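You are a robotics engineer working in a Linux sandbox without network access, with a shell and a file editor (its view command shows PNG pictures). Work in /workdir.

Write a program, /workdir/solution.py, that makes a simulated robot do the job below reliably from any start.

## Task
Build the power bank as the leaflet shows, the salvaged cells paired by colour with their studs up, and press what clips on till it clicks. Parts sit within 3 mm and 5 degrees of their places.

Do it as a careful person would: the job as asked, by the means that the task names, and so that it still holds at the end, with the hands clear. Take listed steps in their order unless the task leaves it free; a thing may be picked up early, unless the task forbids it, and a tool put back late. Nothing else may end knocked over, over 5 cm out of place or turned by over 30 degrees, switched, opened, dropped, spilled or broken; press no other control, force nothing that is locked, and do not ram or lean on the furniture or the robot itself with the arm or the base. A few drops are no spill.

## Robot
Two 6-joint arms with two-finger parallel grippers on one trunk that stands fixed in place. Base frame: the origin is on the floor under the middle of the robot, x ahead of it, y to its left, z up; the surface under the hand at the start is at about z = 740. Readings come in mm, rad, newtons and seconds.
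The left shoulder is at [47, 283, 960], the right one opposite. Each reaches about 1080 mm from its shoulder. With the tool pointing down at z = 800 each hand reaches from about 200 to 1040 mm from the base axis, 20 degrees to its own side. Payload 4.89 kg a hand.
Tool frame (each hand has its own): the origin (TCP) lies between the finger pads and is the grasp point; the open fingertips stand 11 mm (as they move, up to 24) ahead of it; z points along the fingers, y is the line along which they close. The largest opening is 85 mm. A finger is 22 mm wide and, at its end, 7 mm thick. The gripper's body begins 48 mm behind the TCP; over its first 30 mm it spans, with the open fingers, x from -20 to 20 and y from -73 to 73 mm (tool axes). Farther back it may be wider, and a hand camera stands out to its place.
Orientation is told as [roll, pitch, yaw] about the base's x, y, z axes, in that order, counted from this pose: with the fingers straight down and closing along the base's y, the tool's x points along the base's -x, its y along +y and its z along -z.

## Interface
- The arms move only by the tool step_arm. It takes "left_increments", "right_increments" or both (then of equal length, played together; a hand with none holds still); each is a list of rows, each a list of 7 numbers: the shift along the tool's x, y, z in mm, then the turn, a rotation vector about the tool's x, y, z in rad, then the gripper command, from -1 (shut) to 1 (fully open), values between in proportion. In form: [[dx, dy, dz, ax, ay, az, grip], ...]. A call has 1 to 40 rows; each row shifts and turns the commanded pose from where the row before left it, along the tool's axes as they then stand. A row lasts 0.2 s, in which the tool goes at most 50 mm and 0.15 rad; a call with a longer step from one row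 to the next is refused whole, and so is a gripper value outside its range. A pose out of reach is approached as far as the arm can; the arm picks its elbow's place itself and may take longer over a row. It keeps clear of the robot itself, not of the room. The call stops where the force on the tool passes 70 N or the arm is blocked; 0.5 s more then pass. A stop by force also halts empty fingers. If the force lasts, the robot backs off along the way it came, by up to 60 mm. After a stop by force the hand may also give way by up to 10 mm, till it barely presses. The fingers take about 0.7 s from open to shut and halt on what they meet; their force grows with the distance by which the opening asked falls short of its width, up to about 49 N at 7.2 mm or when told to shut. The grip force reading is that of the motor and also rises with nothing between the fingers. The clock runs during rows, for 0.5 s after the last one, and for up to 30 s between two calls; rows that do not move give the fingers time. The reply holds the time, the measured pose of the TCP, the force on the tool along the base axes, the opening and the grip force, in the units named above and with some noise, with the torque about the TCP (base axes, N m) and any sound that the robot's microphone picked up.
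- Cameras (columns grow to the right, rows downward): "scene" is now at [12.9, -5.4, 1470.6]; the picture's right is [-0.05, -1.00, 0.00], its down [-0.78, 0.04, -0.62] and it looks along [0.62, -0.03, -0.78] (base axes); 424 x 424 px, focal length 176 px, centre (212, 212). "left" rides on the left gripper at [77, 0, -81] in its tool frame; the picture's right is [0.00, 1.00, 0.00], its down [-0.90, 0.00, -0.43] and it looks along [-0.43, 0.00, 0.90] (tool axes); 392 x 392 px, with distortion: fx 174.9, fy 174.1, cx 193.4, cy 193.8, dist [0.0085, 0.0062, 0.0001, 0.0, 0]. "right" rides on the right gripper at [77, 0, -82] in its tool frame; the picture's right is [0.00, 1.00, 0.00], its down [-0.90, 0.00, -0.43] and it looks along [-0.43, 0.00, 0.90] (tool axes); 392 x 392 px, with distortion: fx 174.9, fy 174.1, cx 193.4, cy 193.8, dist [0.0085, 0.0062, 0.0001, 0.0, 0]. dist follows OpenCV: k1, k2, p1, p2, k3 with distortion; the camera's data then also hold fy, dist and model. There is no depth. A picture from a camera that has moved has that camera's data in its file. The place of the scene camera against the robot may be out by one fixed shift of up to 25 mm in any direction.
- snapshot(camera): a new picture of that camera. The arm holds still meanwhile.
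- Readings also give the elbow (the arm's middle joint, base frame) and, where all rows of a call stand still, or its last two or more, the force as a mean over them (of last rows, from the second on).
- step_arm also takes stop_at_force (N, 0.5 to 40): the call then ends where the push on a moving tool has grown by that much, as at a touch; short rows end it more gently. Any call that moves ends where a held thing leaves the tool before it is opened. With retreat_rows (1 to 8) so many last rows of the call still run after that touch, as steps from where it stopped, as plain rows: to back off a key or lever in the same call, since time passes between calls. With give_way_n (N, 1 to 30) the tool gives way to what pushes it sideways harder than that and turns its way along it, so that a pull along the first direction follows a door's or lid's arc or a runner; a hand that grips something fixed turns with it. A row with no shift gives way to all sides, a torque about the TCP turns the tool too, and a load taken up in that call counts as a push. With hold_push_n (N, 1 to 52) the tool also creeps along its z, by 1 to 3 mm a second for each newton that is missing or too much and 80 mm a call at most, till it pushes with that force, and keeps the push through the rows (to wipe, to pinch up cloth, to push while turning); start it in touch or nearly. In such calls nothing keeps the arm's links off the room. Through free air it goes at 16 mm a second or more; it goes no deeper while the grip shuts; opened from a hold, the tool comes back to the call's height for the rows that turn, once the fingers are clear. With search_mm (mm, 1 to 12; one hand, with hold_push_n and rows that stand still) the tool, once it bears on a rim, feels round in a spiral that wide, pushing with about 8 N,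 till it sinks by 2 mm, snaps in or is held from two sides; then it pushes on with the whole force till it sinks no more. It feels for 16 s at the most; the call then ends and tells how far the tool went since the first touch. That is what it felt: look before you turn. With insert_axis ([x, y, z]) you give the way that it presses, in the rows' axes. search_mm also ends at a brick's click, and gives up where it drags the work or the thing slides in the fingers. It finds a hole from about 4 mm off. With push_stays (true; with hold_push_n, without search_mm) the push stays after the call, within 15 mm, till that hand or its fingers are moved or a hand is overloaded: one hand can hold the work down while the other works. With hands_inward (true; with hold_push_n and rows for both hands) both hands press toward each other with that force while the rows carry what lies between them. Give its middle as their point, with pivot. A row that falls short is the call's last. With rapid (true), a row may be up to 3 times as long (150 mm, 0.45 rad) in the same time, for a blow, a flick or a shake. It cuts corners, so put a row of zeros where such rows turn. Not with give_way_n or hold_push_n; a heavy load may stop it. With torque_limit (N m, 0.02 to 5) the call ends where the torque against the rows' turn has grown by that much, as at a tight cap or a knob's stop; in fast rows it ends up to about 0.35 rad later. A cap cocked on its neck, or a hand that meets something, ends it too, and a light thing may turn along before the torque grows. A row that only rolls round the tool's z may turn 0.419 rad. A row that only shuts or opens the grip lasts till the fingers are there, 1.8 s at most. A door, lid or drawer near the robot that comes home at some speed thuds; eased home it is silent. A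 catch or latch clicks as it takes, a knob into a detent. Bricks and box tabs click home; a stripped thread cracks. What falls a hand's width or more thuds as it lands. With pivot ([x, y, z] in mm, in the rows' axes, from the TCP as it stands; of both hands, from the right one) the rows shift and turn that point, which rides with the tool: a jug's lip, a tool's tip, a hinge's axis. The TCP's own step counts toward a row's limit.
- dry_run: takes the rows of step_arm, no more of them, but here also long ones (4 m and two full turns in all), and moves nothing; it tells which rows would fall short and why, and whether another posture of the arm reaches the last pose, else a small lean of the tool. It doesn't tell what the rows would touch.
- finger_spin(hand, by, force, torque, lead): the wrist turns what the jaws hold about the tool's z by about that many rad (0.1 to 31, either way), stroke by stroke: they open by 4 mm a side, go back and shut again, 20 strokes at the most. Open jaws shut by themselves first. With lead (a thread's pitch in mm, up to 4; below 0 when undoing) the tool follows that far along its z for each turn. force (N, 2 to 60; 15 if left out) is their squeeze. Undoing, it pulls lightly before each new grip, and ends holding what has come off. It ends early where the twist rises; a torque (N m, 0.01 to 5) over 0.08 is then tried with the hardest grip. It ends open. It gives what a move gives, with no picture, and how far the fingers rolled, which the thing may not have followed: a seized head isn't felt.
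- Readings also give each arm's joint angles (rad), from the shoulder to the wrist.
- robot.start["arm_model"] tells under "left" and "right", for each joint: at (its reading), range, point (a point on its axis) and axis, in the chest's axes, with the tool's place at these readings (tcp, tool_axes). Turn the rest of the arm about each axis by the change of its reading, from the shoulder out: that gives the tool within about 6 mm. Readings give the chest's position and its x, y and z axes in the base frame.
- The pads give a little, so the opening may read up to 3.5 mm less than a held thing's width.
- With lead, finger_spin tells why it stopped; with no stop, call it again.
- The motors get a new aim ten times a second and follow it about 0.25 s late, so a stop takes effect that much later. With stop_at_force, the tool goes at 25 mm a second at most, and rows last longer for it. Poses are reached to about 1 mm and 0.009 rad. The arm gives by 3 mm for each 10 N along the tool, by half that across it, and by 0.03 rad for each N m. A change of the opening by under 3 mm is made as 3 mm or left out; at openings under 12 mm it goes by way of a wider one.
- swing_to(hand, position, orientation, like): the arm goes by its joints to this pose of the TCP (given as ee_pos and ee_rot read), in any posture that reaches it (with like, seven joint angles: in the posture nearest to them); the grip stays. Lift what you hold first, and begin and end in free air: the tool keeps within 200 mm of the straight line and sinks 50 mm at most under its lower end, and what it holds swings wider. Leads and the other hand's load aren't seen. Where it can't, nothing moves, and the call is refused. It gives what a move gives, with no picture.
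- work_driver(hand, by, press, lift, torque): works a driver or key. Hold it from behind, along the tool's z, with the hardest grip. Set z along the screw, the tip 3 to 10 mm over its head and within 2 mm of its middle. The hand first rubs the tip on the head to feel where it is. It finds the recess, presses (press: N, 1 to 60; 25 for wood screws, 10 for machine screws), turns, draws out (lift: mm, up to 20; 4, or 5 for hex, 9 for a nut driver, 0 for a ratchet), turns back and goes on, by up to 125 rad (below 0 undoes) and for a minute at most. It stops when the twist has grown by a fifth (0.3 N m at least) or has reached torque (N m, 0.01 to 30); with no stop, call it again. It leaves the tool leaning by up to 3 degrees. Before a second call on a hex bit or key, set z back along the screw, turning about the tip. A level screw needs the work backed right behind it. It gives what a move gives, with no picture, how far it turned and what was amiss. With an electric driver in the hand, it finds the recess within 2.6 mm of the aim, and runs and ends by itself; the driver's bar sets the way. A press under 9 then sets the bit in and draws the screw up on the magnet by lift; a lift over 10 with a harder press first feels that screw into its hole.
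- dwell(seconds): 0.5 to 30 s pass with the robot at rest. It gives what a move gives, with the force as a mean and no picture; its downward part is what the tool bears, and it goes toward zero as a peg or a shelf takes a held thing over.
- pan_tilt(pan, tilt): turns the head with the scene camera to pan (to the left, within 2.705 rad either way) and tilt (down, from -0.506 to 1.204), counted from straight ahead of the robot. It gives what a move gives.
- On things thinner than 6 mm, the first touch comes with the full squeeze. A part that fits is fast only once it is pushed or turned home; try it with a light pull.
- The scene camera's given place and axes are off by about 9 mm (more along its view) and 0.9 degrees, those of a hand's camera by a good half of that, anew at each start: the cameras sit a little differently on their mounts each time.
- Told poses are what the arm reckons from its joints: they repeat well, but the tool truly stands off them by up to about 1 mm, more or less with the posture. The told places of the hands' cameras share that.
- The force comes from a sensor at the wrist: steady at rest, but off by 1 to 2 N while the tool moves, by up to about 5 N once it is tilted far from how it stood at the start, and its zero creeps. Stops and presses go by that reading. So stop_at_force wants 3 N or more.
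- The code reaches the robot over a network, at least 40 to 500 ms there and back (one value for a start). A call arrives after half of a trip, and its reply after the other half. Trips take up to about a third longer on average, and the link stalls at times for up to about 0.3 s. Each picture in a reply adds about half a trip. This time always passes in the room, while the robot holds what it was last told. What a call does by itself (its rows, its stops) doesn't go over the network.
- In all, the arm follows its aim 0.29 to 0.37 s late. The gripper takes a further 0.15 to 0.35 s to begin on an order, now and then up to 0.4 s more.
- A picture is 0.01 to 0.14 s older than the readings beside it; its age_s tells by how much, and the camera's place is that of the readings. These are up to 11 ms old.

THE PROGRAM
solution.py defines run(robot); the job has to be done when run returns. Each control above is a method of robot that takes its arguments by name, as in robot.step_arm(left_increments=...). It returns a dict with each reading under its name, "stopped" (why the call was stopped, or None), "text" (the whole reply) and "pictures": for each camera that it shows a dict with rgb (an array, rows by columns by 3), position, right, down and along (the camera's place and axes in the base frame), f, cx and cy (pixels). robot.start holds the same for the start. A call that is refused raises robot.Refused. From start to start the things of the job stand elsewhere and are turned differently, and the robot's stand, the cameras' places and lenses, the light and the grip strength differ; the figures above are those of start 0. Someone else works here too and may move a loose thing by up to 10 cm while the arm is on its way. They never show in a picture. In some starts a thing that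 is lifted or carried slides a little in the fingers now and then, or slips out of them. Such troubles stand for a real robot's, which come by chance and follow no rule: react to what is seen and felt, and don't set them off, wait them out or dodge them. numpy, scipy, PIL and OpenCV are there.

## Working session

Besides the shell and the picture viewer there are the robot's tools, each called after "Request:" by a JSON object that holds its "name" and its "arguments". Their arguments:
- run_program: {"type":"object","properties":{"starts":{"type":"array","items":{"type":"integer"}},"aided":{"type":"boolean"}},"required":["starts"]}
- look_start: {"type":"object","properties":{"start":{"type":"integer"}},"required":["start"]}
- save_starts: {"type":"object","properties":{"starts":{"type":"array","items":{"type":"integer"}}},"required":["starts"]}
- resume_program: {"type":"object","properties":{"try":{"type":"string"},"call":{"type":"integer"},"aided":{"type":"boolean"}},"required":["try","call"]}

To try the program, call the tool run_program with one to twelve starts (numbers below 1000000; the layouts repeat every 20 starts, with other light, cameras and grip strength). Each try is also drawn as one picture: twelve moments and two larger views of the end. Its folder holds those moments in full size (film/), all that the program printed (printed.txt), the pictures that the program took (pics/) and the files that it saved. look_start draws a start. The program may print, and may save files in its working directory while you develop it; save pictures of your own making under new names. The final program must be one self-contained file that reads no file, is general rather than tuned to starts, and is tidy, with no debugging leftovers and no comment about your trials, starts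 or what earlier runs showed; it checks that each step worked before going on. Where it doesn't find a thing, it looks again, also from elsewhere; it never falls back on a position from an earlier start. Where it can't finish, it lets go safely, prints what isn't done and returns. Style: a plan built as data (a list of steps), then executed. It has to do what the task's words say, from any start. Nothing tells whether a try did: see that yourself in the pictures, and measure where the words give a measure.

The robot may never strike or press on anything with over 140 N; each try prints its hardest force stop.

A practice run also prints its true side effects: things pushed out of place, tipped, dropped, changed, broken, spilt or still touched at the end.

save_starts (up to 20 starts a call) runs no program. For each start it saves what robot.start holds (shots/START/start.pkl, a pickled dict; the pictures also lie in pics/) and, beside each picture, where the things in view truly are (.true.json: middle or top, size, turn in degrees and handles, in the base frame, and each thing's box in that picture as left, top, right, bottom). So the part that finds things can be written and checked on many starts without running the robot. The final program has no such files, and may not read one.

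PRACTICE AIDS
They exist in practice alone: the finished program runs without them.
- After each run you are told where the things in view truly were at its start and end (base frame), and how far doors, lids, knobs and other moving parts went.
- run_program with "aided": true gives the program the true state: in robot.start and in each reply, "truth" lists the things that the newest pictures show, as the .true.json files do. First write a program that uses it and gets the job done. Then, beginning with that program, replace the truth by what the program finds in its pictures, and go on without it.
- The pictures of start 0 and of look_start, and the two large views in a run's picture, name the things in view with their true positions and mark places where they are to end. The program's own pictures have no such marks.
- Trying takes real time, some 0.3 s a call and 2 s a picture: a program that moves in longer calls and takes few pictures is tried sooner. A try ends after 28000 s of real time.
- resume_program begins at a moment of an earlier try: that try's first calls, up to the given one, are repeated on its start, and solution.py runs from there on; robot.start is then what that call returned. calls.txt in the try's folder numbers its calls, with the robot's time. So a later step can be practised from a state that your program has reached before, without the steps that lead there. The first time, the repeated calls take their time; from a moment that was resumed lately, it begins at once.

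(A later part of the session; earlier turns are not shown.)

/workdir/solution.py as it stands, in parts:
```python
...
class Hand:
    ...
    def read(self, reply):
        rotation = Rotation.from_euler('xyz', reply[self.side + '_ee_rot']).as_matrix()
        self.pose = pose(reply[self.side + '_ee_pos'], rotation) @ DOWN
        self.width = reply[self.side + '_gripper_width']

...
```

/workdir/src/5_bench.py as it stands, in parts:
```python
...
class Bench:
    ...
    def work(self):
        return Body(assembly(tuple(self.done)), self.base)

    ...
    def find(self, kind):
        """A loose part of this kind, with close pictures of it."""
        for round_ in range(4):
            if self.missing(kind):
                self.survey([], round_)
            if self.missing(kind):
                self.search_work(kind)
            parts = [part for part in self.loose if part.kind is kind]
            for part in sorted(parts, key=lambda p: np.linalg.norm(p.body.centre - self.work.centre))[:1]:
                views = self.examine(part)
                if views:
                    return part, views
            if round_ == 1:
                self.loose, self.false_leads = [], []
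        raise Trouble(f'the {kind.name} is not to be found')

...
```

```bash
cd /workdir && cat src/3_*.py
```

```text
# ------------------------------------------------------------------------------------------ vision

def tones_of(colours, white):
    """Colours in the terms of PAINTS."""
    logs = np.log(np.maximum(colours / white, 0) + .08) - np.log(1.08)
    return np.stack([logs.mean(-1), logs[..., 0] - logs[..., 1], logs[..., 2] - logs[..., 1]], -1)


class View:
    """One picture of a hand camera."""

    def __init__(self, picture, camera):
        self.camera = camera
        self.image = cv2.GaussianBlur(picture['rgb'].astype(np.float32), (0, 0), .5)
        u, _, v = np.linalg.svd(np.c_[picture['right'], picture['down'], picture['along']])
        self.told = pose(picture['position'], u @ v)
        self.focus = np.array([picture['f'], picture.get('fy', picture['f'])])
        self.middle = np.array([picture['cx'], picture['cy']])
        self.dist = picture.get('dist', np.zeros(5))
        self.hands = []

    @property
    def pose(self):
        return self.told @ self.camera.mount

    @property
    def eye(self):
        return self.pose[:3, 3]

    def pixel(self, points):
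        """Where points, given in the camera's axes, lie in the picture."""
        depth = np.maximum(points[..., 2], 1e-3)
        x, y = points[..., 0] / depth, points[..., 1] / depth
        k1, k2, p1, p2, k3 = self.dist
        r = np.minimum(x * x + y * y, 4)
        bent = [x * k + 2 * p1 * x * y + p2 * (r + 2 * x * x), y * k + p1 * (r + 2 * y * y) + 2 * p2 * x * y]
        return np.stack(bent, -1) * self.focus + self.middle

    def project(self, points):
        return self.pixel(apply(inv(self.pose), points))

    def shows(self, pixels):
        return ((pixels > 3) & (pixels < np.array(self.image.shape[1::-1]) - 4)).all(-1)

    def sample(self, pixels):
        return cv2.remap(self.image, pixels.astype(np.float32), None, cv2.INTER_CUBIC,
                         borderMode=cv2.BORDER_REPLICATE)

    def tones(self, pixels):
        return tones_of(self.sample(pixels), self.camera.white)

    def colours(self, points, others):
        """The colours of those points that are in plain view."""
        pixels = self.project(points)
        return self.sample(pixels[None])[0][self.shows(pixels) & ~self.hidden(unit(points - self.eye), np.inf, others)]

    def hidden(self, rays, reach, others, paints=()):
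        """The rays on which a hand or another body comes within reach, or shows one of these paints."""
        eye, hidden = self.eye, np.zeros(len(rays), bool)
        paints = [*paints, *(ALIKE[paint] for paint in paints if paint in ALIKE)]
        for body in self.hands + others:
            middle = body.centre - eye
            if (middle @ middle - (rays @ middle) ** 2).min(initial=np.inf) < body.model.radius ** 2:
                depth, index = body.cast(eye, rays)
                hidden |= (depth < reach) | np.isin(body.model.paints, paints)[index]
        return hidden

    def edges_of(self, body, others):
        """The model's edge points that should show, with tangents, lengths and the paints on either side."""
        model, eye = body.model, apply(inv(body.pose), self.eye)
        facing = (model.faces * (eye - model.points)[:, None]).sum(2) > 0
        sharp = model.faces.prod(1).sum(1) < .5
        keep = np.flatnonzero((facing.sum(1) == 1) | (facing.all(1) & sharp))
        points, tangents = model.points[keep], model.tangents[keep]
        rays, reach = unit(points - eye), np.linalg.norm(points - eye, axis=1)
        aside = unit(np.cross(rays, tangents))
        sides = np.stack([model.paints[model.cast(eye, unit(points + k * aside - eye))[1]] for k in (.3, -.3)], 1)
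        seen = (sides[:, 0] != sides[:, 1]) & (model.cast(eye, rays)[0] > reach - .3)
        for k in (1.5, -1.5):
            seen &= ~self.hidden(unit(points + k * aside - eye) @ body.pose[:3, :3].T, reach - 1, others)
        return points[seen], tangents[seen], model.lengths[keep][seen], sides[seen]

    def edges_near(self, pixels, along, reach):
        """For each pixel the normal, the way along it to the nearest colour edge, and that edge's strength."""
        normals = np.c_[-along[:, 1], along[:, 0]]
        steps = np.arange(-reach - 1, reach + 1.01, .25)
        line = pixels[:, None] + steps[:, None] * normals[:, None]
        profile = sum(self.sample(line + k * along[:, None]) for k in (-.7, 0, .7)) / 3
        slope = np.linalg.norm(profile[:, 4:] - profile[:, :-4], axis=2)
        before, here, after, steps = slope[:, :-2], slope[:, 1:-1], slope[:, 2:], steps[3:-3]
        merit = here * ((here >= before) & (here > after)) * np.exp(-(steps / reach) ** 2)
        best = np.arange(len(pixels)), merit.argmax(1)
        bend = np.minimum(before[best] - 2 * here[best] + after[best], -1e-6)
        way = steps[best[1]] + .25 * np.clip(.5 * (before[best] - after[best]) / bend, -1, 1)
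        return normals, way, np.where((merit[best] > 0) & self.shows(pixels), here[best], 0)


def nudge(x):
    """The pose made of three shifts (mm) and three turns (degrees)."""
    return pose(x[:3], rot(x[3:6] * DEG))


def fit_edges(body, views, others, spread, axes=np.eye(3), reaches=(3, 2, 1.5, 1.5), camera=None):
    """The body moved till its edges lie on those of the pictures.

    `spread` tells how far it may shift along and turn about `axes`. With a camera, the place of that
    camera on its hand is fitted as well.
    """
    frame = pose(body.centre, axes)
    spread = np.r_[spread, [6, 6, 6, .7, .7, .7] if camera else []]
    x = np.r_[np.zeros(6), camera.mount[:3, 3], rotvec(camera.mount) / DEG] if camera else np.zeros(6)

    def placed(x):
        return frame @ nudge(x) @ inv(frame) @ body.pose

    def in_camera(x, view):
        return inv(view.told @ nudge(x[6:]) if camera else view.pose) @ placed(x)

    for round_, reach in enumerate(reaches):
        if round_ % 3 == 0:
            edges = [(view, *view.edges_of(Body(body.model, placed(x)), others)) for view in views]
        stiffness, pull = np.diag(spread ** -2.), -x / spread ** 2
        for view, points, tangents, lengths, sides in edges:
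            if len(points) < 4:
                continue
            pixels = view.pixel(apply(in_camera(x, view), points))
            along = unit(view.pixel(apply(in_camera(x, view), points + .3 * tangents)) - pixels)
            normals, way, strength = view.edges_near(pixels, along, reach)
            slopes = np.array([((view.pixel(apply(in_camera(x + dx, view), points)) - pixels) * normals).sum(1)
                               for dx in np.eye(len(x)) * .01]) / .01
            faint = np.isin(sides, ('pit', 'grey')).any(1) & (sides != '').all(1)
            weights = lengths * np.where(faint, .25, 1) * np.clip((strength - 3) / 12, 0, 1)
            weights /= 1 + (way / (.3 * reach)) ** 2
            stiffness += (slopes * weights) @ slopes.T
            pull += slopes @ (weights * way)
        x += np.linalg.solve(stiffness, pull)
        if camera:
            camera.mount = nudge(x[6:])
    return Body(body.model, placed(x))


def misfit(tones, paint):
    """How far colours lie outside the range of a paint."""
    low, high = np.array(PAINTS[paint]).T
    return ((np.maximum(np.maximum(low - tones, tones - high), 0) / [.1, .03, .03]) ** 2).sum(-1)


def votes(tones, tint, paint, off_mat):
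    """From -1 to 1: do the colours show this paint, rather than the ground or something else?"""
    mat, tones = misfit(tones, 'mat'), tones - tint
    ground = np.minimum(mat, np.where(off_mat, misfit(tones, 'table'), 6))
    own = misfit(tones, paint)
    if paint == 'white':
        own = np.minimum(own, misfit(tones, 'grey') + 2)
    return np.tanh((np.minimum(ground, 6) - own - .3) / 2)


class Patch:
    """What one view shows about a point, on an even grid of rays."""

    def __init__(self, view, model, centre, search, cell, ground, others):
        self.eye, self.cell, self.centre = view.eye, cell, centre
        self.ahead = unit(centre - self.eye)
        across = unit(np.cross(self.ahead, view.pose[:3, 1]))
        self.axes = np.array([across, np.cross(self.ahead, across)])
        count = int((1.15 * model.radius + 1.5 * search) / cell) + 4
        self.size, steps = 2 * count + 1, np.arange(-count, count + 1) * cell
        points = centre + grid(steps, steps) @ self.axes
        self.rays, pixels = unit(points - self.eye), view.project(points)
        tones = view.tones(pixels.reshape(self.size, self.size, 2)).reshape(-1, 3)
        self.seen = view.shows(pixels) & ~view.hidden(self.rays, np.linalg.norm(centre - self.eye), others,
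                                                      model.paints[:-1])
        rim = self.seen & (np.linalg.norm(points - centre, axis=1) > model.radius + 3) & (abs(tones[:, 0]) < .5)
        if rim.sum() > 20:
            tones[:, 0] -= np.median(tones[rim, 0])
        off_mat = ground.beyond(self.eye + self.rays * ((MAT_Z - self.eye[2]) / self.rays[:, 2:])) > -4
        known = {paint: votes(tones, view.camera.tint, paint, off_mat) * self.seen for paint in set(model.paints[:-1])}
        self.votes = np.array([np.maximum(known[s.paint], known[model.paint if s.mark and s.paint == 'black'
                                                                else s.paint]) for s in model.solids])
        self.light = tones[:, 0] - tones[:, 1:].sum(1) / 3 + np.maximum(tones[:, 1:].max(1), 0)
        self.spill = np.maximum(known[model.paint], 0)

    def score(self, body, shifts):
        """For each shift of the body, in mm2: the area that speaks for it, that is in view, and that it has."""
        index = body.cast(self.eye, self.rays)[1]
        inside = (index >= 0).astype(np.uint8).reshape(self.size, self.size)
        near, far = (cv2.dilate(inside, np.ones((k, k), np.uint8)) for k in (3, 7))
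        cells, ring = np.flatnonzero(inside), np.flatnonzero(far - near)
        start = body.centre - self.eye
        drift = ((start + shifts) / ((start + shifts) @ self.ahead)[:, None] - start / (start @ self.ahead))
        steps = np.round(drift @ self.axes.T * np.linalg.norm(self.centre - self.eye) / self.cell).astype(int)
        steps = steps[:, :1] * self.size + steps[:, 1:]
        at, around = (cells + steps) % len(index), (ring + steps) % len(index)
        merit = self.votes[index[cells], at].sum(1) - self.spill[around].sum(1)
        return np.array([merit, self.seen[at].sum(1), np.full(len(at), len(cells))]) * self.cell ** 2

    def pattern(self, body):
        """How well the light and dark markings of the body show where they should (mm2)."""
        index = body.cast(self.eye, self.rays)[1].reshape(self.size, self.size)
        inside = cv2.erode(((index >= 0) & self.seen.reshape(index.shape)) * 1., np.ones((3, 3)))

        def blurred(values, width):
            return cv2.GaussianBlur(values * inside, (0, 0), width) / (cv2.GaussianBlur(inside, (0, 0), width) + 1e-6)

        shades = np.array([SHADES.get(paint, 0.) for paint in body.model.paints])[index]
        due, shown = (blurred(v, .7) - blurred(v, 4) for v in (shades, self.light.reshape(index.shape)))
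        return (inside * due * (shown - .3 * due)).sum() * self.cell ** 2


class Ground:
    """The table with the work board on it."""

    def __init__(self, origin=None):
        self.origin = origin

    def beyond(self, points):
        """How far points lie outside the work board's outline; below zero within it."""
        if self.origin is None:
            return np.zeros(np.shape(points)[:-1])
        local = (points - self.origin)[..., :2]
        return np.maximum(MAT.low[:2] - local, local - MAT.high[:2]).max(-1)

    def height(self, points):
        return np.where(self.beyond(points) <= 0, MAT_Z, TABLE_Z)

    def lay(self, model, rotation, spot):
        """The model lying level with its middle over the spot."""
        body = Body(model, pose(spot, rotation[:3, :3]) @ shift(*-model.centre))
        return Body(model, shift(z=self.height(spot) - body.bottom) @ body.pose)

    def rests(self, body):
        """The ways in which a level body can lie where it is: flat, or leaning on the work board's edge."""
        centre, model = body.centre, body.model
        outside = self.beyond(apply(body.pose, model.corners))
        ways = [shift(z=level - body.bottom) @ body.pose
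                for level, may in ((MAT_Z, self.beyond(centre) < 3), (TABLE_Z, outside.min() > -2)) if may]
        if outside.min() < 0 < outside.max():
            outward = unit([self.beyond(centre + d) - self.beyond(centre - d) for d in (X, Y, Z)])
            for lean in range(45):
                T = pose(centre) @ turn(np.cross(Z, outward), lean) @ pose(-centre) @ body.pose
                skin = apply(T, model.skin)
                lift = TABLE_Z - skin[:, 2].min()
                if (skin[:, 2] + lift > self.height(skin) - .4).all():
                    ways.append(shift(z=lift) @ T)
                    break
        return [Body(model, T) for T in ways] or [body]

    def freedom(self, body):
        """How far a resting body may be shifted and turned to suit the pictures."""
        return (10, 10, 1, 2, 2, 10) if lean(body) > .5 else (10, 10, .4, .02, .02, 10)


class Shelf(Ground):
    """The top of the work, for a part that has come to lie there."""

    def __init__(self, origin, level):
        super().__init__(origin)
        self.level = level

    def height(self, points):
        return np.full(np.shape(points)[:-1], self.level)

    def rests(self, body):
        return [body]

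    def freedom(self, body):
        return 10, 10, 2, 4, 4, 10


def standing_on(up):
    """The turn that brings this axis of a part to point up."""
    return turn(np.cross(up, Z), 90) if up[2] == 0 else turn(X, 90 - 90 * up[2])


def upright(body):
    """The body standing level on the work board, at the same spot and heading."""
    T = body.pose
    return Body(body.model, shift(*T[:2, 3], MAT_Z) @ turn(Z, np.arctan2(T[1, 0], T[0, 0]) / DEG))


@dataclass(eq=False)
class Match:
    """A pose of a part and how well the pictures bear it out."""
    body: Body
    merit: float            # the area that speaks for it (mm2 a view), markings counting many times
    share: float = 0.       # the share of its area that has the right colour
    outline: float = 0.     # the share of its outline that shows as an edge
    crisp: float = 0.       # the share of its outline that an edge follows very closely
    in_view: float = 0.     # the share of its area that nothing hides

    @property
    def quality(self):
        return (self.share + 2 * self.outline) / 3

    @property
    def sure(self):
        return self.share > .15 and self.quality > .5

    @property
    def likely(self):
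        """Good enough where the part is expected; the work shades its colours there."""
        return self.quality > .45

    @property
    def absent(self):
        """Whether the place is in view and does not show the part."""
        return self.in_view > .4 and self.outline < .5 and not self.sure


def outline_shown(body, views, others):
    """The shares of the body's outline along which the pictures have an edge: near by, and right on it."""
    shown, whole = np.zeros(2), 0
    for view in views:
        points, tangents, lengths, sides = view.edges_of(body, others)
        if len(points):
            pixels = view.project(apply(body.pose, points))
            along = unit(view.project(apply(body.pose, points + .3 * tangents)) - pixels)
            _, way, strength = view.edges_near(pixels, along, 3)
            lengths = lengths * (sides == '').any(1) * view.shows(pixels)
            shown += [abs(way) < 1, np.exp(-4 * way ** 2)] @ (lengths * np.clip(strength / 6 - .5, 0, 1))
            whole += lengths.sum()
    return shown / max(whole, 4 * body.model.radius)


def rate(body, views, ground, others):
    patches = [Patch(view, body.model, body.centre, 0, 1., ground, others) for view in views]
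    merit, area, whole = sum(patch.score(body, np.zeros((1, 3))) for patch in patches)[:, 0]
    marks = sum(patch.pattern(body) for patch in patches)
    return Match(body, (merit + 20 * marks) / len(views), merit / (max(area, .5 * whole / len(views)) + 30),
                 *outline_shown(body, views, others), area / max(whole, 1))


def guesses(kind, views, spot, search, ground, others):
    """Rough matches of a part near the spot, the best first."""
    cell = max(1.3, kind.model.radius / 13)
    steps = np.arange(-(search // cell), search // cell + 1) * cell
    shifts, found, patches = grid(steps, steps, [0]), [], {}
    for up in kind.rests:
        period = 360 / kind.spins if up[2] else 360
        for yaw in np.arange(0, period, 15 if period > 30 else period):
            body = ground.lay(kind.model, turn(Z, yaw) @ standing_on(up), spot)
            level = round(body.centre[2] / 10)
            if level not in patches:
                patches[level] = [Patch(v, kind.model, body.centre, search, cell, ground, others) for v in views]
            merit = sum(patch.score(body, shifts)[0] for patch in patches[level])
            found.append(Match(body.moved(pose(shifts[merit.argmax()])), merit.max()))
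    return ranked(kind, found)


def worth(kind, match):
    """How much speaks for a match. A plain part stands upright unless the pictures clearly say otherwise."""
    return (match.crisp or match.merit) * (1 + .35 * (match.body.pose[2, 2] > .7)) if kind.plain else match.merit


def ranked(kind, matches):
    return sorted(matches, key=partial(worth, kind), reverse=True)


def unrivalled(kind, best, rest):
    """Whether the match stands out from those that have the part turned over or, if it is plain, lying crosswise."""
    low, high, share = (45, 135, .8) if kind.plain else (135, 181, .96)
    return all(worth(kind, match) < share * worth(kind, best) for match in rest
               if low < apart(kind, match.body, best.body)[1] < high)


def apart(kind, a, b):
    """The distance and the angle between two poses of a part, its symmetry left aside."""
    relative = inv(a.pose) @ b.pose
    if kind.spins == ROUND:
        turned = angle(relative[:3, 2], Z)
    else:
        turned = min(np.linalg.norm(rotvec(relative @ turn(Z, 360 * k / kind.spins))) / DEG
                     for k in range(kind.spins))
    return np.linalg.norm(a.centre - b.centre), turned


def lean(body):
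    """How many degrees the body is off lying flat on one of its sides."""
    return np.arccos(min(1, np.abs(body.pose[2, :3]).max())) / DEG


def flips(kind, body):
    """The body turned over in each way that keeps its outline but makes a difference."""
    middle, found = pose(kind.model.centre), [body]
    for axis in (X, Y, Z):
        flipped = Body(body.model, body.pose @ middle @ turn(axis, 180) @ inv(middle))
        if all(apart(kind, flipped, other)[1] > 90 for other in found):
            found.append(flipped)
    return found[1:]


def seems_reversed(kind, match, views, ground, others, factor):
    """Whether the pictures bear the part out better, by this factor, when it is turned over."""
    return match.sure and not kind.plain and any(rate(body, views, ground, others).merit > factor * match.merit
                                                for body in flips(kind, match.body))


def seated(due, views, ground, others):
    """The match of a part that should be in its place."""
    return rate(fit_edges(due, views, others, (3, 3, 3, 4, 4, 4), reaches=(4, 3, 2, 1.5)), views, ground, others)


def askew(kind, due, views, ground, others):
    """The best match of a part that has fallen onto its place: in it, or standing high, off to a side or leaning."""
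    cell = max(1.3, kind.model.radius / 13)
    steps = np.arange(-(15 // cell), 15 // cell + 1) * cell
    shifts, rough = grid(steps, steps, steps[steps >= 0]), []
    patches = [Patch(view, kind.model, due.centre, 20, cell, ground, others) for view in views]
    for x, y in product((0, -11, 11, -22, 22), repeat=2):
        body = due.moved(pose(due.centre) @ turn(X, x) @ turn(Y, y) @ pose(-due.centre))
        merit = sum(patch.score(body, shifts)[0] for patch in patches)
        rough.append(Match(body.moved(pose(shifts[merit.argmax()])), merit.max()))
    fits = [rate(fit_edges(match.body, views, others, (10, 10, 8, 15, 15, 10), reaches=(6, 5, 4, 3, 2, 1.5, 1.5)),
                 views, ground, others) for match in sorted(rough, key=lambda match: -match.merit)[:6]]
    best, level = max(fits, key=lambda match: match.quality), seated(due, views, ground, others)
    return best if best.quality > level.quality + .1 else level


def propped_up(kind, level, views, ground, others):
    """The matches of a part that lies much like the level one, but with one side propped up on something."""
    found = []
    for body in [level.body] + flips(kind, level.body):
        sides = np.delete(body.pose[:3, :3].T, np.abs(body.pose[2, :3]).argmax(), 0)
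        for axis, degrees in product(sides, (20, -20)):
            tilted = body.moved(pose(body.centre) @ turn(axis, degrees) @ pose(-body.centre))
            tilted = tilted.moved(shift(z=.7 * (body.bottom - tilted.bottom)))
            tilted = fit_edges(tilted, views, others, (10, 10, 5, 15, 15, 10), reaches=(6, 5, 4, 3, 2, 1.5, 1.5))
            found.append(rate(tilted, views, ground, others))
    return [match for match in found if match.merit > 1.1 * level.merit and match.outline > level.outline + .1]


def recognise(kind, views, spot, ground, others, search=12):
    """The fitted matches of a part near the spot, the best first."""
    def fit(level):
        for body in ground.rests(level):
            body = fit_edges(body, views, others, ground.freedom(body))
            matches[rate(body, views, ground, others)] = level

    rough, tried, matches = guesses(kind, views, spot, search, ground, others), [], {}
    for guess in rough:
        axes = guess.body.pose[:3, :3]
        fresh = all(np.abs(np.diag(axes.T @ other)).min() < .7 for other in tried)
        if not tried or kind.plain or fresh and len(tried) < 4 and guess.merit > .8 * rough[0].merit:
            tried.append(axes)
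            outline = fit_edges(Body(kind.model.bare, guess.body.pose), views, others, (10, 10, 3, .02, .02, 10),
                                reaches=(6, 5, 4, 3, 2))
            fit(Body(kind.model, outline.pose))
    for flipped in flips(kind, matches[ranked(kind, matches)[0]]):
        fit(flipped)
    best = ranked(kind, matches)[0]
    doubtful = best.share > .15 and best.outline < .7 and not kind.plain
    return ranked(kind, [*matches, *(propped_up(kind, best, views, ground, others) if doubtful else [])])


def likely_spots(kind, views, area, ground, others, count=5):
    """The spots within the area (spans of x and y) where the views show most of the part's paint."""
    model, found, best = kind.model, [], []
    paints = list(kind.signs or [model.paint])
    xs, ys = (np.arange(low, high, 3.) for low, high in area)
    spots, size = grid(xs, ys, [0]), model.high - model.low
    off_mat = ground.beyond(spots) > -4
    for height in {round(np.abs(up) @ size / 20) * 10 + 2 for up in kind.rests}:
        spots[:, 2] = ground.height(spots) + height
        total, number = 0, 0
        for view in views:
            pixels, reach = view.project(spots), np.linalg.norm(spots - view.eye, axis=1)
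            seen = view.shows(pixels)
            seen[seen] = ~view.hidden(unit(spots[seen] - view.eye), reach[seen] + 15, others, paints)
            tones = view.tones(pixels.reshape(len(xs), len(ys), 2)).reshape(-1, 3)
            total += seen * np.max([votes(tones, view.camera.tint, paint, off_mat) for paint in paints], 0).clip(0)
            number += seen
        shown = (total / (number + .3)).reshape(len(xs), len(ys))
        shown = cv2.GaussianBlur(shown, (0, 0), model.radius / 6) - cv2.GaussianBlur(shown, (0, 0), model.radius / 2)
        peaks = np.flatnonzero((shown == cv2.dilate(shown, np.ones((7, 7)))) & (shown > .015))
        found += [(shown.flat[k], spots[k].copy()) for k in peaks]
    for _, spot in sorted(found, key=lambda f: -f[0]):
        if len(best) < count and all(np.linalg.norm((spot - other)[:2]) > 15 for other in best):
            best.append(spot)
    return best
```

```bash
cd /workdir && cat src/2_*.py src/4_*.py; cat dev/drop.py; cat dev/land.py; cat mk lg
```

```text
# ------------------------------------------------------------------------------------------- parts
# A part's origin is the middle of its underside and its axes are those of the base once it is fitted:
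# x toward the ports, y toward the handle, z up.

TABLE_Z, MAT_Z = 740., 746.

# Ranges of brightness, of red against green and of blue against green: logarithms, the work board being 0.
PAINTS = {
    'mat': ((-.45, .2), (-.02, .04), (-.05, .03)),
    'table': ((-.3, .08), (-.095, -.05), (.12, .195)),
    'white': ((.15, .9), (-.08, -.02), (.07, .14)),
    'grey': ((-.6, .9), (-.1, -.03), (.08, .2)),
    'black': ((-3, -.55), (-.12, .02), (-.02, .19)),
    'pit': ((-3, .9), (-.12, .02), (.02, .19)),
    'screen': ((-.7, .2), (-.19, -.1), (-.03, .06)),
    'red': ((-1.4, .2), (.42, 1.1), (-.1, .12)),
    'pink': ((-.9, .15), (.18, .47), (.15, .33)),
    'orange': ((-1.5, .2), (.33, .62), (-.85, -.24)),
    'green': ((-1.3, 0), (-.9, -.25), (-.5, -.15)),
    'blue': ((-1.1, 0), (-.48, -.17), (.3, .62)),
    'circuit': ((-1.2, .3), (-.45, -.08), (.17, .55)),
}
ALIKE = {'blue': 'circuit', 'circuit': 'blue', 'red': 'pink', 'pink': 'red'}
SHADES = {'pit': -1.4, 'black': -1., 'circuit': -.3, 'grey': .2, 'white': .4}   # lightness; any other paint is 0


def mark(corners, paint):
    return Solid(corners, paint, mark=True)


def corner_guides(length, width, at, z):
    """The four dark angles that mark a socket on the cover."""
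    return [mark(box(at[0] + a * (length / 2 + np.array(x)), at[1] + b * (width / 2 + np.array(y)), z), 'black')
            for a, b in product((1, -1), (1, -1)) for x, y in (((-3.5, 2), (.3, 2)), ((.3, 2), (-3.5, 2)))]


def round_guide(radius, at, z):
    return [mark(drum(radius + 2.7, z, at), 'black'), mark(drum(radius + .5, (z[0], z[1] + .05), at), 'orange')]


def cell_model(paint):
    return Model(Solid(drum(9, (0, 64.4)), paint), mark(drum(7.6, (64, 64.5)), 'white'),
                 mark(drum(3.6, (64, 65)), 'grey'))


WELLS = {paint: [(x, 13.5), (x, -13.5)] for paint, x in (('green', -44), ('pink', -17), ('blue', 10))}
SOCKETS = {'display': (-34, -13), 'button': (6, -13), 'lens': (40, -13), 'handle': (0, 17)}

BASE = Model(Solid(slab(126, 58, (0, 16.5), 3)), Solid(slab(121, 52, (16, 22), 2)),
             *[mark(drum(9.6, (21, 22.05), at), 'pit') for pair in WELLS.values() for at in pair],
             mark(slab(11.4, 31, (21, 22.05), at=(44, 0)), 'pit'), spacing=2)
BOARD = Model(Solid(slab(10, 30, (0, 13)), 'white'), Solid(slab(2, 44, (12, 56)), 'circuit'),
              Solid(slab(12, 36, (55, 64)), 'white'),
              *[Solid(box((0, 13), (y - 6.5, y + 6.5), (38, 44)), 'circuit') for y in (10, -10)],
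              *[mark(box((11, 13.05), (y - 6.55, y + 6.55), (37.95, 44.05)), 'grey') for y in (10, -10)],
              mark(box((0, 1.1), (-16, -2), (25, 38)), 'grey'))
PLATE = Model(Solid(slab(77, 50, (0, 8.3), 1), 'white'), Solid(box((27.7, 38.3), (-7, 7), (8, 11)), 'red'),
              *[mark(slab(67, 8, (8, 8.35), at=(1.2, y)), 'grey') for y in (13.4, -13.4)])
FUSE = Model(Solid(slab(35, 12, (0, 8)), 'red'), mark(slab(14, 5, (7, 8.05)), 'white'), spacing=1)
COVER = Model(Solid(slab(125.5, 57.8, (0, 70.4), 3), 'orange'),
              *corner_guides(34, 18, SOCKETS['display'], (70, 72.4)),
              *corner_guides(96, 12, SOCKETS['handle'], (70, 72.4)),
              *round_guide(7, SOCKETS['button'], (70, 72.4)), *round_guide(10, SOCKETS['lens'], (70, 72.4)),
              *[mark(box((62, 62.8), (y - 7, y + 7), (34, 41)), 'black') for y in (9.5, -9.5)], spacing=2)
DISPLAY = Model(Solid(slab(34, 18, (0, 9))), mark(slab(29, 13, (8, 9.05)), 'screen'),
                *[mark(box((x - 2, x + 2), (-5, top), (8, 9.1)), 'black')
                  for x, top in ((-9.6, -2), (-3.2, .5), (3.2, 2.8), (9.6, 5))], spacing=1)
BUTTON = Model(Solid(lathe((7, 0), (7, 9), (6.2, 10)), 'green'), spacing=1)
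LENS = Model(Solid(lathe((10, 0), (10, 9.2), (7.2, 12.6), (3, 14)), 'white'), spacing=1)
HANDLE = Model(Solid(box((-48, 48), (-6, 6), (14, 22))),
               *[Solid(slab(12, 12, (0, 21), at=(x, 0))) for x in (42, -42)])


# What stands fixed about the base's first place, in the axes of the robot.
MAT = Model(Solid(box((-150, 370), (-340, 340), (-6, 0)), 'mat'), spacing=20)
NESTS = [Model(Solid(drum(13, (0, 9), at), 'mat'), spacing=3)
         for at in ((30, 160), (30, 215), (-30, 160), (-30, 270), (-90, 160), (-90, 215))]
NESTS += [Model(Solid(slab(7, 20, (0, 7), at=(x, -150)), 'mat'), spacing=3) for x in (-106, -74)]
LEAFLET = Model(Solid(np.array([(x, y, z) for x, z in ((173, 0), (365, 265), (420, 0)) for y in (-212, 212)]),
                      'paper'), spacing=10)
OTHER_WORK = Model(Solid(box((-110, 400), (-800, -385), (-6, 130)), 'other'), spacing=20)
TABLE = Model(Solid(box((100, 1200), (-900, 900), (TABLE_Z - 30, TABLE_Z)), 'table'), spacing=500)


def tip(width):
    """How far the fingertips stand ahead of the TCP at this opening."""
    return np.sqrt(57 ** 2 - (width / 2 - 6) ** 2) - 32.9


@dataclass(eq=False)
class Grasp:
    """The tool's pose in the axes of a part, and the width that the fingers meet."""
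    pose: np.ndarray
    width: float
    cost: float = 0.
    interim: bool = False       # good for taking the part over and laying it down, not for fitting it

    @property
    def from_above(self):
        return self.pose[2, 2] < -.99


def grasps(width, tips, approach, closing, spins=1, beside=(0,), interim=False):
    """The holds with the fingertips this far beside a point: either way round, and at each like turn about z."""
    T = pose(tips, np.c_[np.cross(closing, approach), closing, approach]) @ shift(z=-tip(width))
    found = {}
    for k, roll, aside, side in product(range(spins), (0, 180), beside, (1, -1)):
        spun = turn(Z, 360 * k / spins) @ T @ turn(Z, roll) @ shift(side * aside)
        found.setdefault(tuple(spun.round(3).flat), Grasp(spun, width, aside / 3, interim))
    return list(found.values())


@dataclass(eq=False)
class Kind:
    """What is known about a sort of part."""
    name: str
    model: Model
    rests: list                 # the part's axes that may point up while it lies about
    spins: int                  # how many turns about its z leave it the same
    grasps: list
    signs: tuple = ()           # the paints that give it away from afar, if not its main one
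    plain: bool = False         # small, round and unmarked: only its outline tells how it lies
    ends_alike: bool = False    # it looks the same upside down, but then does not click
    hollow: bool = False        # it goes over the work and hides it


ROUND = 12
BASE_KIND = Kind('base', BASE, [Z], 1, [])
KINDS = {kind.name: kind for kind in [
    Kind('cover', COVER, [Y, -Y, Z, -Z, X, -X], 1,
         grasps(58, (0, 0, 46), -Z, Y) + grasps(71, (0, -7, 35.2), -Y, Z, 2, [50])
         + grasps(58, (0, 0, 24), Z, Y) + grasps(58, (38, 0, 25), -X, Y, 2), hollow=True),
    Kind('plate', PLATE, [Z, -Z], 1,
         grasps(50, (0, 0, 1.3), -Z, Y, 1, [0, 12]) + grasps(50, (0, 0, 8.5), Z, Y, 1, [27])),
    Kind('board', BOARD, [X, -X, Z], 1,
         grasps(12, (0, 0, 50), -Z, X) + grasps(44, (-4, 0, 26), -X, Y, 2, [0, 7]), signs=('blue',)),
    *[Kind(paint + ' cell', cell_model(paint), [Z, X, -Z], ROUND,
           grasps(18, (0, 0, 54), -Z, Y, ROUND) + grasps(18, (-6, 0, 20), -X, Y, ROUND, [0, 8])
           + grasps(18, (0, 0, 14), Z, Y, ROUND)) for paint in WELLS],
    Kind('handle', HANDLE, [Y, Z, -Z], 2,
         grasps(12, (0, 0, 11), -Z, Y) + grasps(22, (0, -3.5, 11), -Y, Z, 2, [42])
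         + grasps(12, (0, 0, 14), Z, Y, 1, [42])),
    Kind('display', DISPLAY, [Z, -Z, Y, -Y], 1,
         grasps(18, (0, 0, 2), -Z, Y) + grasps(18, (0, 0, 2), -Z, Y, 1, [11], interim=True)
         + grasps(18, (0, 0, 7.3), Z, Y, 1, [15]) + grasps(9, (0, -3, 4.5), -Y, Z, 2, [15]), signs=('black', 'screen')),
    Kind('fuse', FUSE, [Z, -Z, Y], 2,
         grasps(12, (0, 0, 2.7), -Z, Y) + grasps(12, (0, 0, 2), -Z, Y, 1, [11], interim=True)
         + grasps(12, (0, 0, 6.3), Z, Y, 1, [15]) + grasps(8, (0, -3, 4), -Y, Z, 2, [15])),
    Kind('button', BUTTON, [Z, X], ROUND,
         grasps(14, (0, 0, 3.5), -Z, Y, ROUND) + grasps(14, (0, 0, 5.5), -Z, Y, ROUND, interim=True)
         + grasps(14, (0, 0, 4.5), Z, Y, ROUND) + grasps(14, (-5, 0, 17.4), -X, Y, ROUND, interim=True)
         + grasps(14, (-5, 0, -7.4), -X, Y, ROUND), plain=True, ends_alike=True),
    Kind('lens', LENS, [Z, X, -Z], ROUND,
         grasps(20, (0, 0, 3), -Z, Y, ROUND) + grasps(20, (0, 0, 5.6), -Z, Y, ROUND, interim=True)
         + grasps(20, (0, 0, 3.6), Z, Y, ROUND) + grasps(20, (-6, 0, -7.4), -X, Y, ROUND), plain=True),
]}


# -------------------------------------------------------------------------------------------- plan

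@dataclass(eq=False)
class Step:
    """One part to be fitted."""
    name: str
    home: tuple         # its place in the axes of the base
    entry: float        # how far above that it may first meet the work
    clicks: bool = True
    slides: float = 0.  # how far it goes down its well after the fingers have let go

    @property
    def kind(self):
        return KINDS[self.name]


COVER_TOP = 86.4
PLAN = [
    *[Step(paint + ' cell', (*well, 3), 19, clicks=False, slides=12) for paint in WELLS for well in WELLS[paint]],
    Step('board', (44, 0, 10), 12),
    Step('plate', (-17, 0, 63), 6, clicks=False),
    Step('fuse', (29.3, 0, 74), 3),
    Step('cover', (0, 0, 16), 66),
    *[Step(name, (*SOCKETS[name], COVER_TOP), 3) for name in ('display', 'button', 'lens', 'handle')],
]


# -------------------------------------------------------------------------------------------- arms

DOWN = turn(Y, 180)     # the tool's axes with the fingers straight down
WIDEST = 85.
SOUNDS = {'snap': 'click', 'click': 'click', 'pop': 'pop'}      # of a clip that takes, and of one that comes off
CAMERA = pose((77, 0, -81.5), np.array([[0, -.902, -.431], [1, 0, 0], [0, -.431, .902]]))


class Trouble(Exception):
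    """A step did not go as it should."""


@lru_cache(None)
def gripper(width):
    """The hand with its camera, in the tool's axes."""
    h, t = width / 2, tip(width)
    links = [(11, [(h, t), (h + 7, t), (h + 8, t - 38), (h, t - 38)]),
             (11, [(h + 6, t - 8), (h + 12.5, t - 17), (h + 14, t - 40), (h + 6, t - 40)]),
             (14, [(h + 2, t - 36), (h + 14, t - 36), (h + 31, t - 46), (h + 31, t - 57), (h + 2, t - 48)]),
             (20, [(h + 1, t - 39), (h + 12, t - 39), (h + 13, t - 50), (19, -80), (7, -80), (7, -72)]),
             (10, [(h + 20, t - 50), (h + 31, t - 50), (70, -75), (66, -96), (30, -96)])]
    fingers = [Solid(np.array([(x, side * y, z) for x in (-half, half) for y, z in outline]), 'hand')
               for half, outline in links for side in (1, -1)]
    palm = Solid(np.r_[lathe((43, -200), (43, -95)), box((-28, 28), (-30, 30), (-64,))], 'hand')
    return Model(*fingers, palm, Solid(box((40, 105), (-24, 24), (-122, -84)), 'hand'), spacing=4)


def tool(position, yaw=0., pitch=0.):
    return pose(position) @ turn(Z, yaw) @ turn(Y, pitch) @ DOWN


def aim(target, distance, yaw, pitch, right=0., down=0.):
    """The tool's pose at which its camera has the target so many degrees off the picture's middle."""
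    point = apply(CAMERA, distance * unit([np.tan(right * DEG), np.tan(down * DEG), 1]))
    return tool(target, yaw, pitch) @ pose(-point)


def raised(T, height):
    return shift(z=max(0., height - T[2, 3])) @ T


class Hand:
    """An arm with its gripper and camera."""

    def __init__(self, robot, side, heard):
        self.robot, self.side, self.sign, self.heard = robot, side, 1 if side == 'left' else -1, heard
        self.mount, self.white, self.tint = np.eye(4), np.ones(3), np.zeros(3)
        self.opening, self.held = WIDEST, None
        self.read(robot.start)
        arm = robot.start['arm_model'][side]
        points, across = np.array(arm['point']), np.array(arm['axis'][1])
        self.shoulder = points[0] + robot.start['chest position']
        self.offset = (points[6] - points[0]) @ across
        reach, along = arm['tcp'] - points[5], np.array(arm['axis'][6])
        self.wrist = np.linalg.norm(np.cross(reach, along)), abs(reach @ along)
        self.length = sum(np.linalg.norm(np.cross(points[b] - points[a], across)) for a, b in ((1, 3), (3, 4)))

    def read(self, reply):
        rotation = Rotation.from_euler('xyz', reply[self.side + '_ee_rot']).as_matrix()
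        self.pose = pose(reply[self.side + '_ee_pos'], rotation) @ DOWN
        self.width = reply[self.side + '_gripper_width']

    @property
    def holds(self):
        return self.held is not None and self.width > max(self.opening + 1.2, self.held.grasp.width - 5)

    def bodies(self, T=None, opening=None):
        """The hand and what it holds, as they are or as they would be."""
        T = self.pose if T is None else T
        width = self.width if opening is None or self.held else opening
        return [Body(gripper(round(width)), T)] + ([self.held.body.moved(T)] if self.held else [])

    def posture(self, T):
        """The arm's heading, the roll of its wrist (degrees), and whether it gets there with ease."""
        wrist = T[:3, 3] - self.wrist[1] * T[:3, 2] - self.shoulder
        heading = np.arctan2(wrist[1], wrist[0]) - np.arcsin(self.offset / max(np.hypot(*wrist[:2]), 200))
        across = np.array([-np.sin(heading), np.cos(heading), 0])
        link = unit(np.cross(T[:3, 2], across))
        span = np.linalg.norm(np.cross(wrist - self.wrist[0] * link, across)) / self.length
        roll = np.arctan2(-link @ T[:3, 1], -link @ T[:3, 0]) / DEG
        clear = (self.shoulder + wrist - self.wrist[0] * link)[2] > MAT_Z + 160
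        return heading / DEG, roll, clear and .3 < span < .975 and abs(T[:3, 2] @ across) < .92 and abs(roll) < 165

    def reaches(self, *poses):
        return all(self.posture(T)[2] for T in poses)

    def way(self, start, end, step):
        """Poses along the straight line, no more than `step` mm apart. The wrist never winds past its stop."""
        def parts(T):
            swing = unit(np.cross(-Z, T[:3, 2])) * angle(-Z, T[:3, 2]) * DEG
            flat, heading = rot(-swing) @ (T @ DOWN)[:3, :3], self.posture(T)[0] * DEG
            twist = (np.arctan2(flat[1, 0], flat[0, 0]) - heading + np.pi) % (2 * np.pi) + heading - np.pi
            return np.r_[T[:3, 3], swing[:2], twist]

        a, b = parts(start), parts(end)
        count = int(max(np.linalg.norm((b - a)[:3]), 340 * np.linalg.norm((b - a)[3:])) / step) + 1
        return [pose(c[:3], rot([*c[3:5], 0]) @ rot(c[5] * Z)) @ DOWN for c in np.linspace(a, b, count + 1)[1:]]

    def play(self, poses, **options):
        """Runs through the poses and gives the last reply."""
        steps = [inv(a) @ b for a, b in zip([self.pose] + poses, poses)]
        rows = [[*map(float, D[:3, 3]), *map(float, rotvec(D)), 2 * self.opening / WIDEST - 1] for D in steps]
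        for first in range(0, len(rows), 40):
            reply = self.robot.step_arm(**{self.side + '_increments': rows[first:first + 40]}, **options)
            self.read(reply)
            self.heard.update(SOUNDS[word] for word in re.findall(r'\w+', reply['text']) if word in SOUNDS)
            if self.held and not self.holds:
                raise Trouble(f'the {self.held.kind.name} slipped out of the fingers')
            if reply['stopped']:
                break
        return reply

    def move(self, *stops, step=45):
        """Goes through free air."""
        poses = [T for a, b in zip((self.pose, *stops), stops) for T in self.way(a, b, step)]
        reply = self.play(poses + poses[-1:])
        if reply['stopped'] or np.linalg.norm((self.pose - stops[-1])[:3, 3]) > 30:
            raise Trouble(f'the {self.side} arm was held up: {reply["stopped"]}')

    def settle(self, T):
        """Goes to the pose as exactly as the arm can."""
        for _ in range(4):
            error = inv(self.pose) @ T
            if np.linalg.norm(error[:3, 3]) < .6 and np.linalg.norm(rotvec(error)) < .6 * DEG:
                return
            self.move(T, step=25)

    def feel(self, T, force, step=4.):
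        """Goes toward the pose till the push has grown by that force. Tells whether it did."""
        return bool(self.play(self.way(self.pose, T, step), stop_at_force=force)['stopped'])

    def grip(self, opening):
        self.opening = opening
        self.play([self.pose] * 3)


# ======== dev: let parts fall over the work
_line_up = Builder.line_up
_plan = {}
def _dropping(self, step, hand, located=False):
    if 'rng' not in _plan:
        rng = _plan['rng'] = np.random.default_rng(int(abs(self.robot.start['left_ee_pos'][0] * 10 + self.base[0, 3] * 1000)))
        steps = [PLAN[rng.integers(6)]] + PLAN[6:]
        _plan['steps'] = [steps[k] for k in rng.permutation(9)[:4]]
        print('drops:', [s.name for s in PLAN if s in _plan['steps']])
    if step in _plan['steps']:
        rng = _plan['rng']; _plan['steps'].remove(step)
        goal = self.placings(step, hand, hand.held.body.pose, hand.held.grasp.width)[0]
        off = rng.normal(0, 1, 3) * (0.5, 0.5, 0) if rng.random() < .6 else rng.normal(0, 1, 3) * (6, 6, 0) + (0, 0, rng.uniform(0, 15))
        self.travel(hand, pose(off) @ shift(z=step.entry + HOVER) @ goal)
        log('DROP', step.name, off); print('drop', step.name, off)
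        hand.opening = min(WIDEST, hand.width + 7)
        hand.play([hand.pose] * 3)
        raise Trouble('let fall')
    return _line_up(self, step, hand, located)
Builder.line_up = _dropping
import re,sys,glob,pickle,numpy as np
exec(open('/workdir/dev/off.py').read())
key={'board':'power board','cover':'cover','plate':'plate','fuse':'fuse','display':'display','button':'button','lens':'lens','handle':'handle'}
for f in sorted(sum([glob.glob(p+'/log.txt') for p in sys.argv[1:]],[])):
    L=open(f).read().split('\n'); S=None
    for i,l in enumerate(L):
        m=re.search(r'#(\d+) DROP (.*) \[',l)
        if m:
            S=S or pickle.load(open(f.replace('log.txt','shots.pkl'),'rb')); n=int(m[1]); k=key.get(m[2],m[2].replace(' cell',' round cell'))
            q=next(s for s in S if s['n']>n); step=PLAN[q['done']]; seat=Body(step.kind.model,q['base']@pose(step.home))
            ts=next(([t for t in s['truth'] if k in t['name']] for s in S if s['n']>n and any(k in t['name'] for t in s['truth'])),[])
            t=min(ts,key=lambda t:np.linalg.norm(t['centre']-seat.centre)) if ts else None
            nxt=next((j for j in range(i,len(L)) if '==== STEP' in L[j] and int(L[j].split()[-1])>q['done']),len(L)-2)
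            acts=[x.split()[2] for x in L[i:nxt] if len(x.split())>2 and x.split()[2] in('survey','shift_aside','pass_on','push_home','insert')]
            print(f[5:-8],n,m[2],l[l.index('['):],'->',t and (np.round((t['centre']-seat.centre)@q['base'][:3,:3]),t['tilt']),int(L[nxt].split()[0])-int(l.split()[0]),'s',' '.join(acts[:8]))
#!/bin/bash
# ./mk = final program, ./mk dev = with logging shim
cd /workdir; cat src/*.py > solution.py; [ "$1" = dev ] && cat dev/shim.py >> solution.py; python3 -m py_compile solution.py && wc -l solution.py
#!/bin/bash
# ./lg RUN [from to]: the log without the routine lines
grep -v "   fit \|   rate \|   arm .*\(force\|[0-9] \|85 N\)$" /workdir/runs/$1*/log.txt | sed 's/stops so far: 1, the hardest at 85 N//' | awk -v a=${2:-0} -v b=${3:-99999} '{n=substr($2,2)+0; if(n>=a&&n<=b)print}' | cut -c1-${W:-170}
```

```bash
cd /workdir && python3 - <<'E'
p='src/5_bench.py'; s=open(p).read()
a="key=lambda p: np.linalg.norm(p.body.centre - self.work.centre))[:1]:"
assert a in s
s=s.replace(a,"key=lambda p: np.linalg.norm(p.body.centre - self.work.centre))[:1 + round_]:")
open(p,'w').write(s)
E
awk 'length>120{print FILENAME": "FNR}' src/*.py; ./mk dev; cat dev/drop.py >> solution.py
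```

```text
1882 solution.py
```

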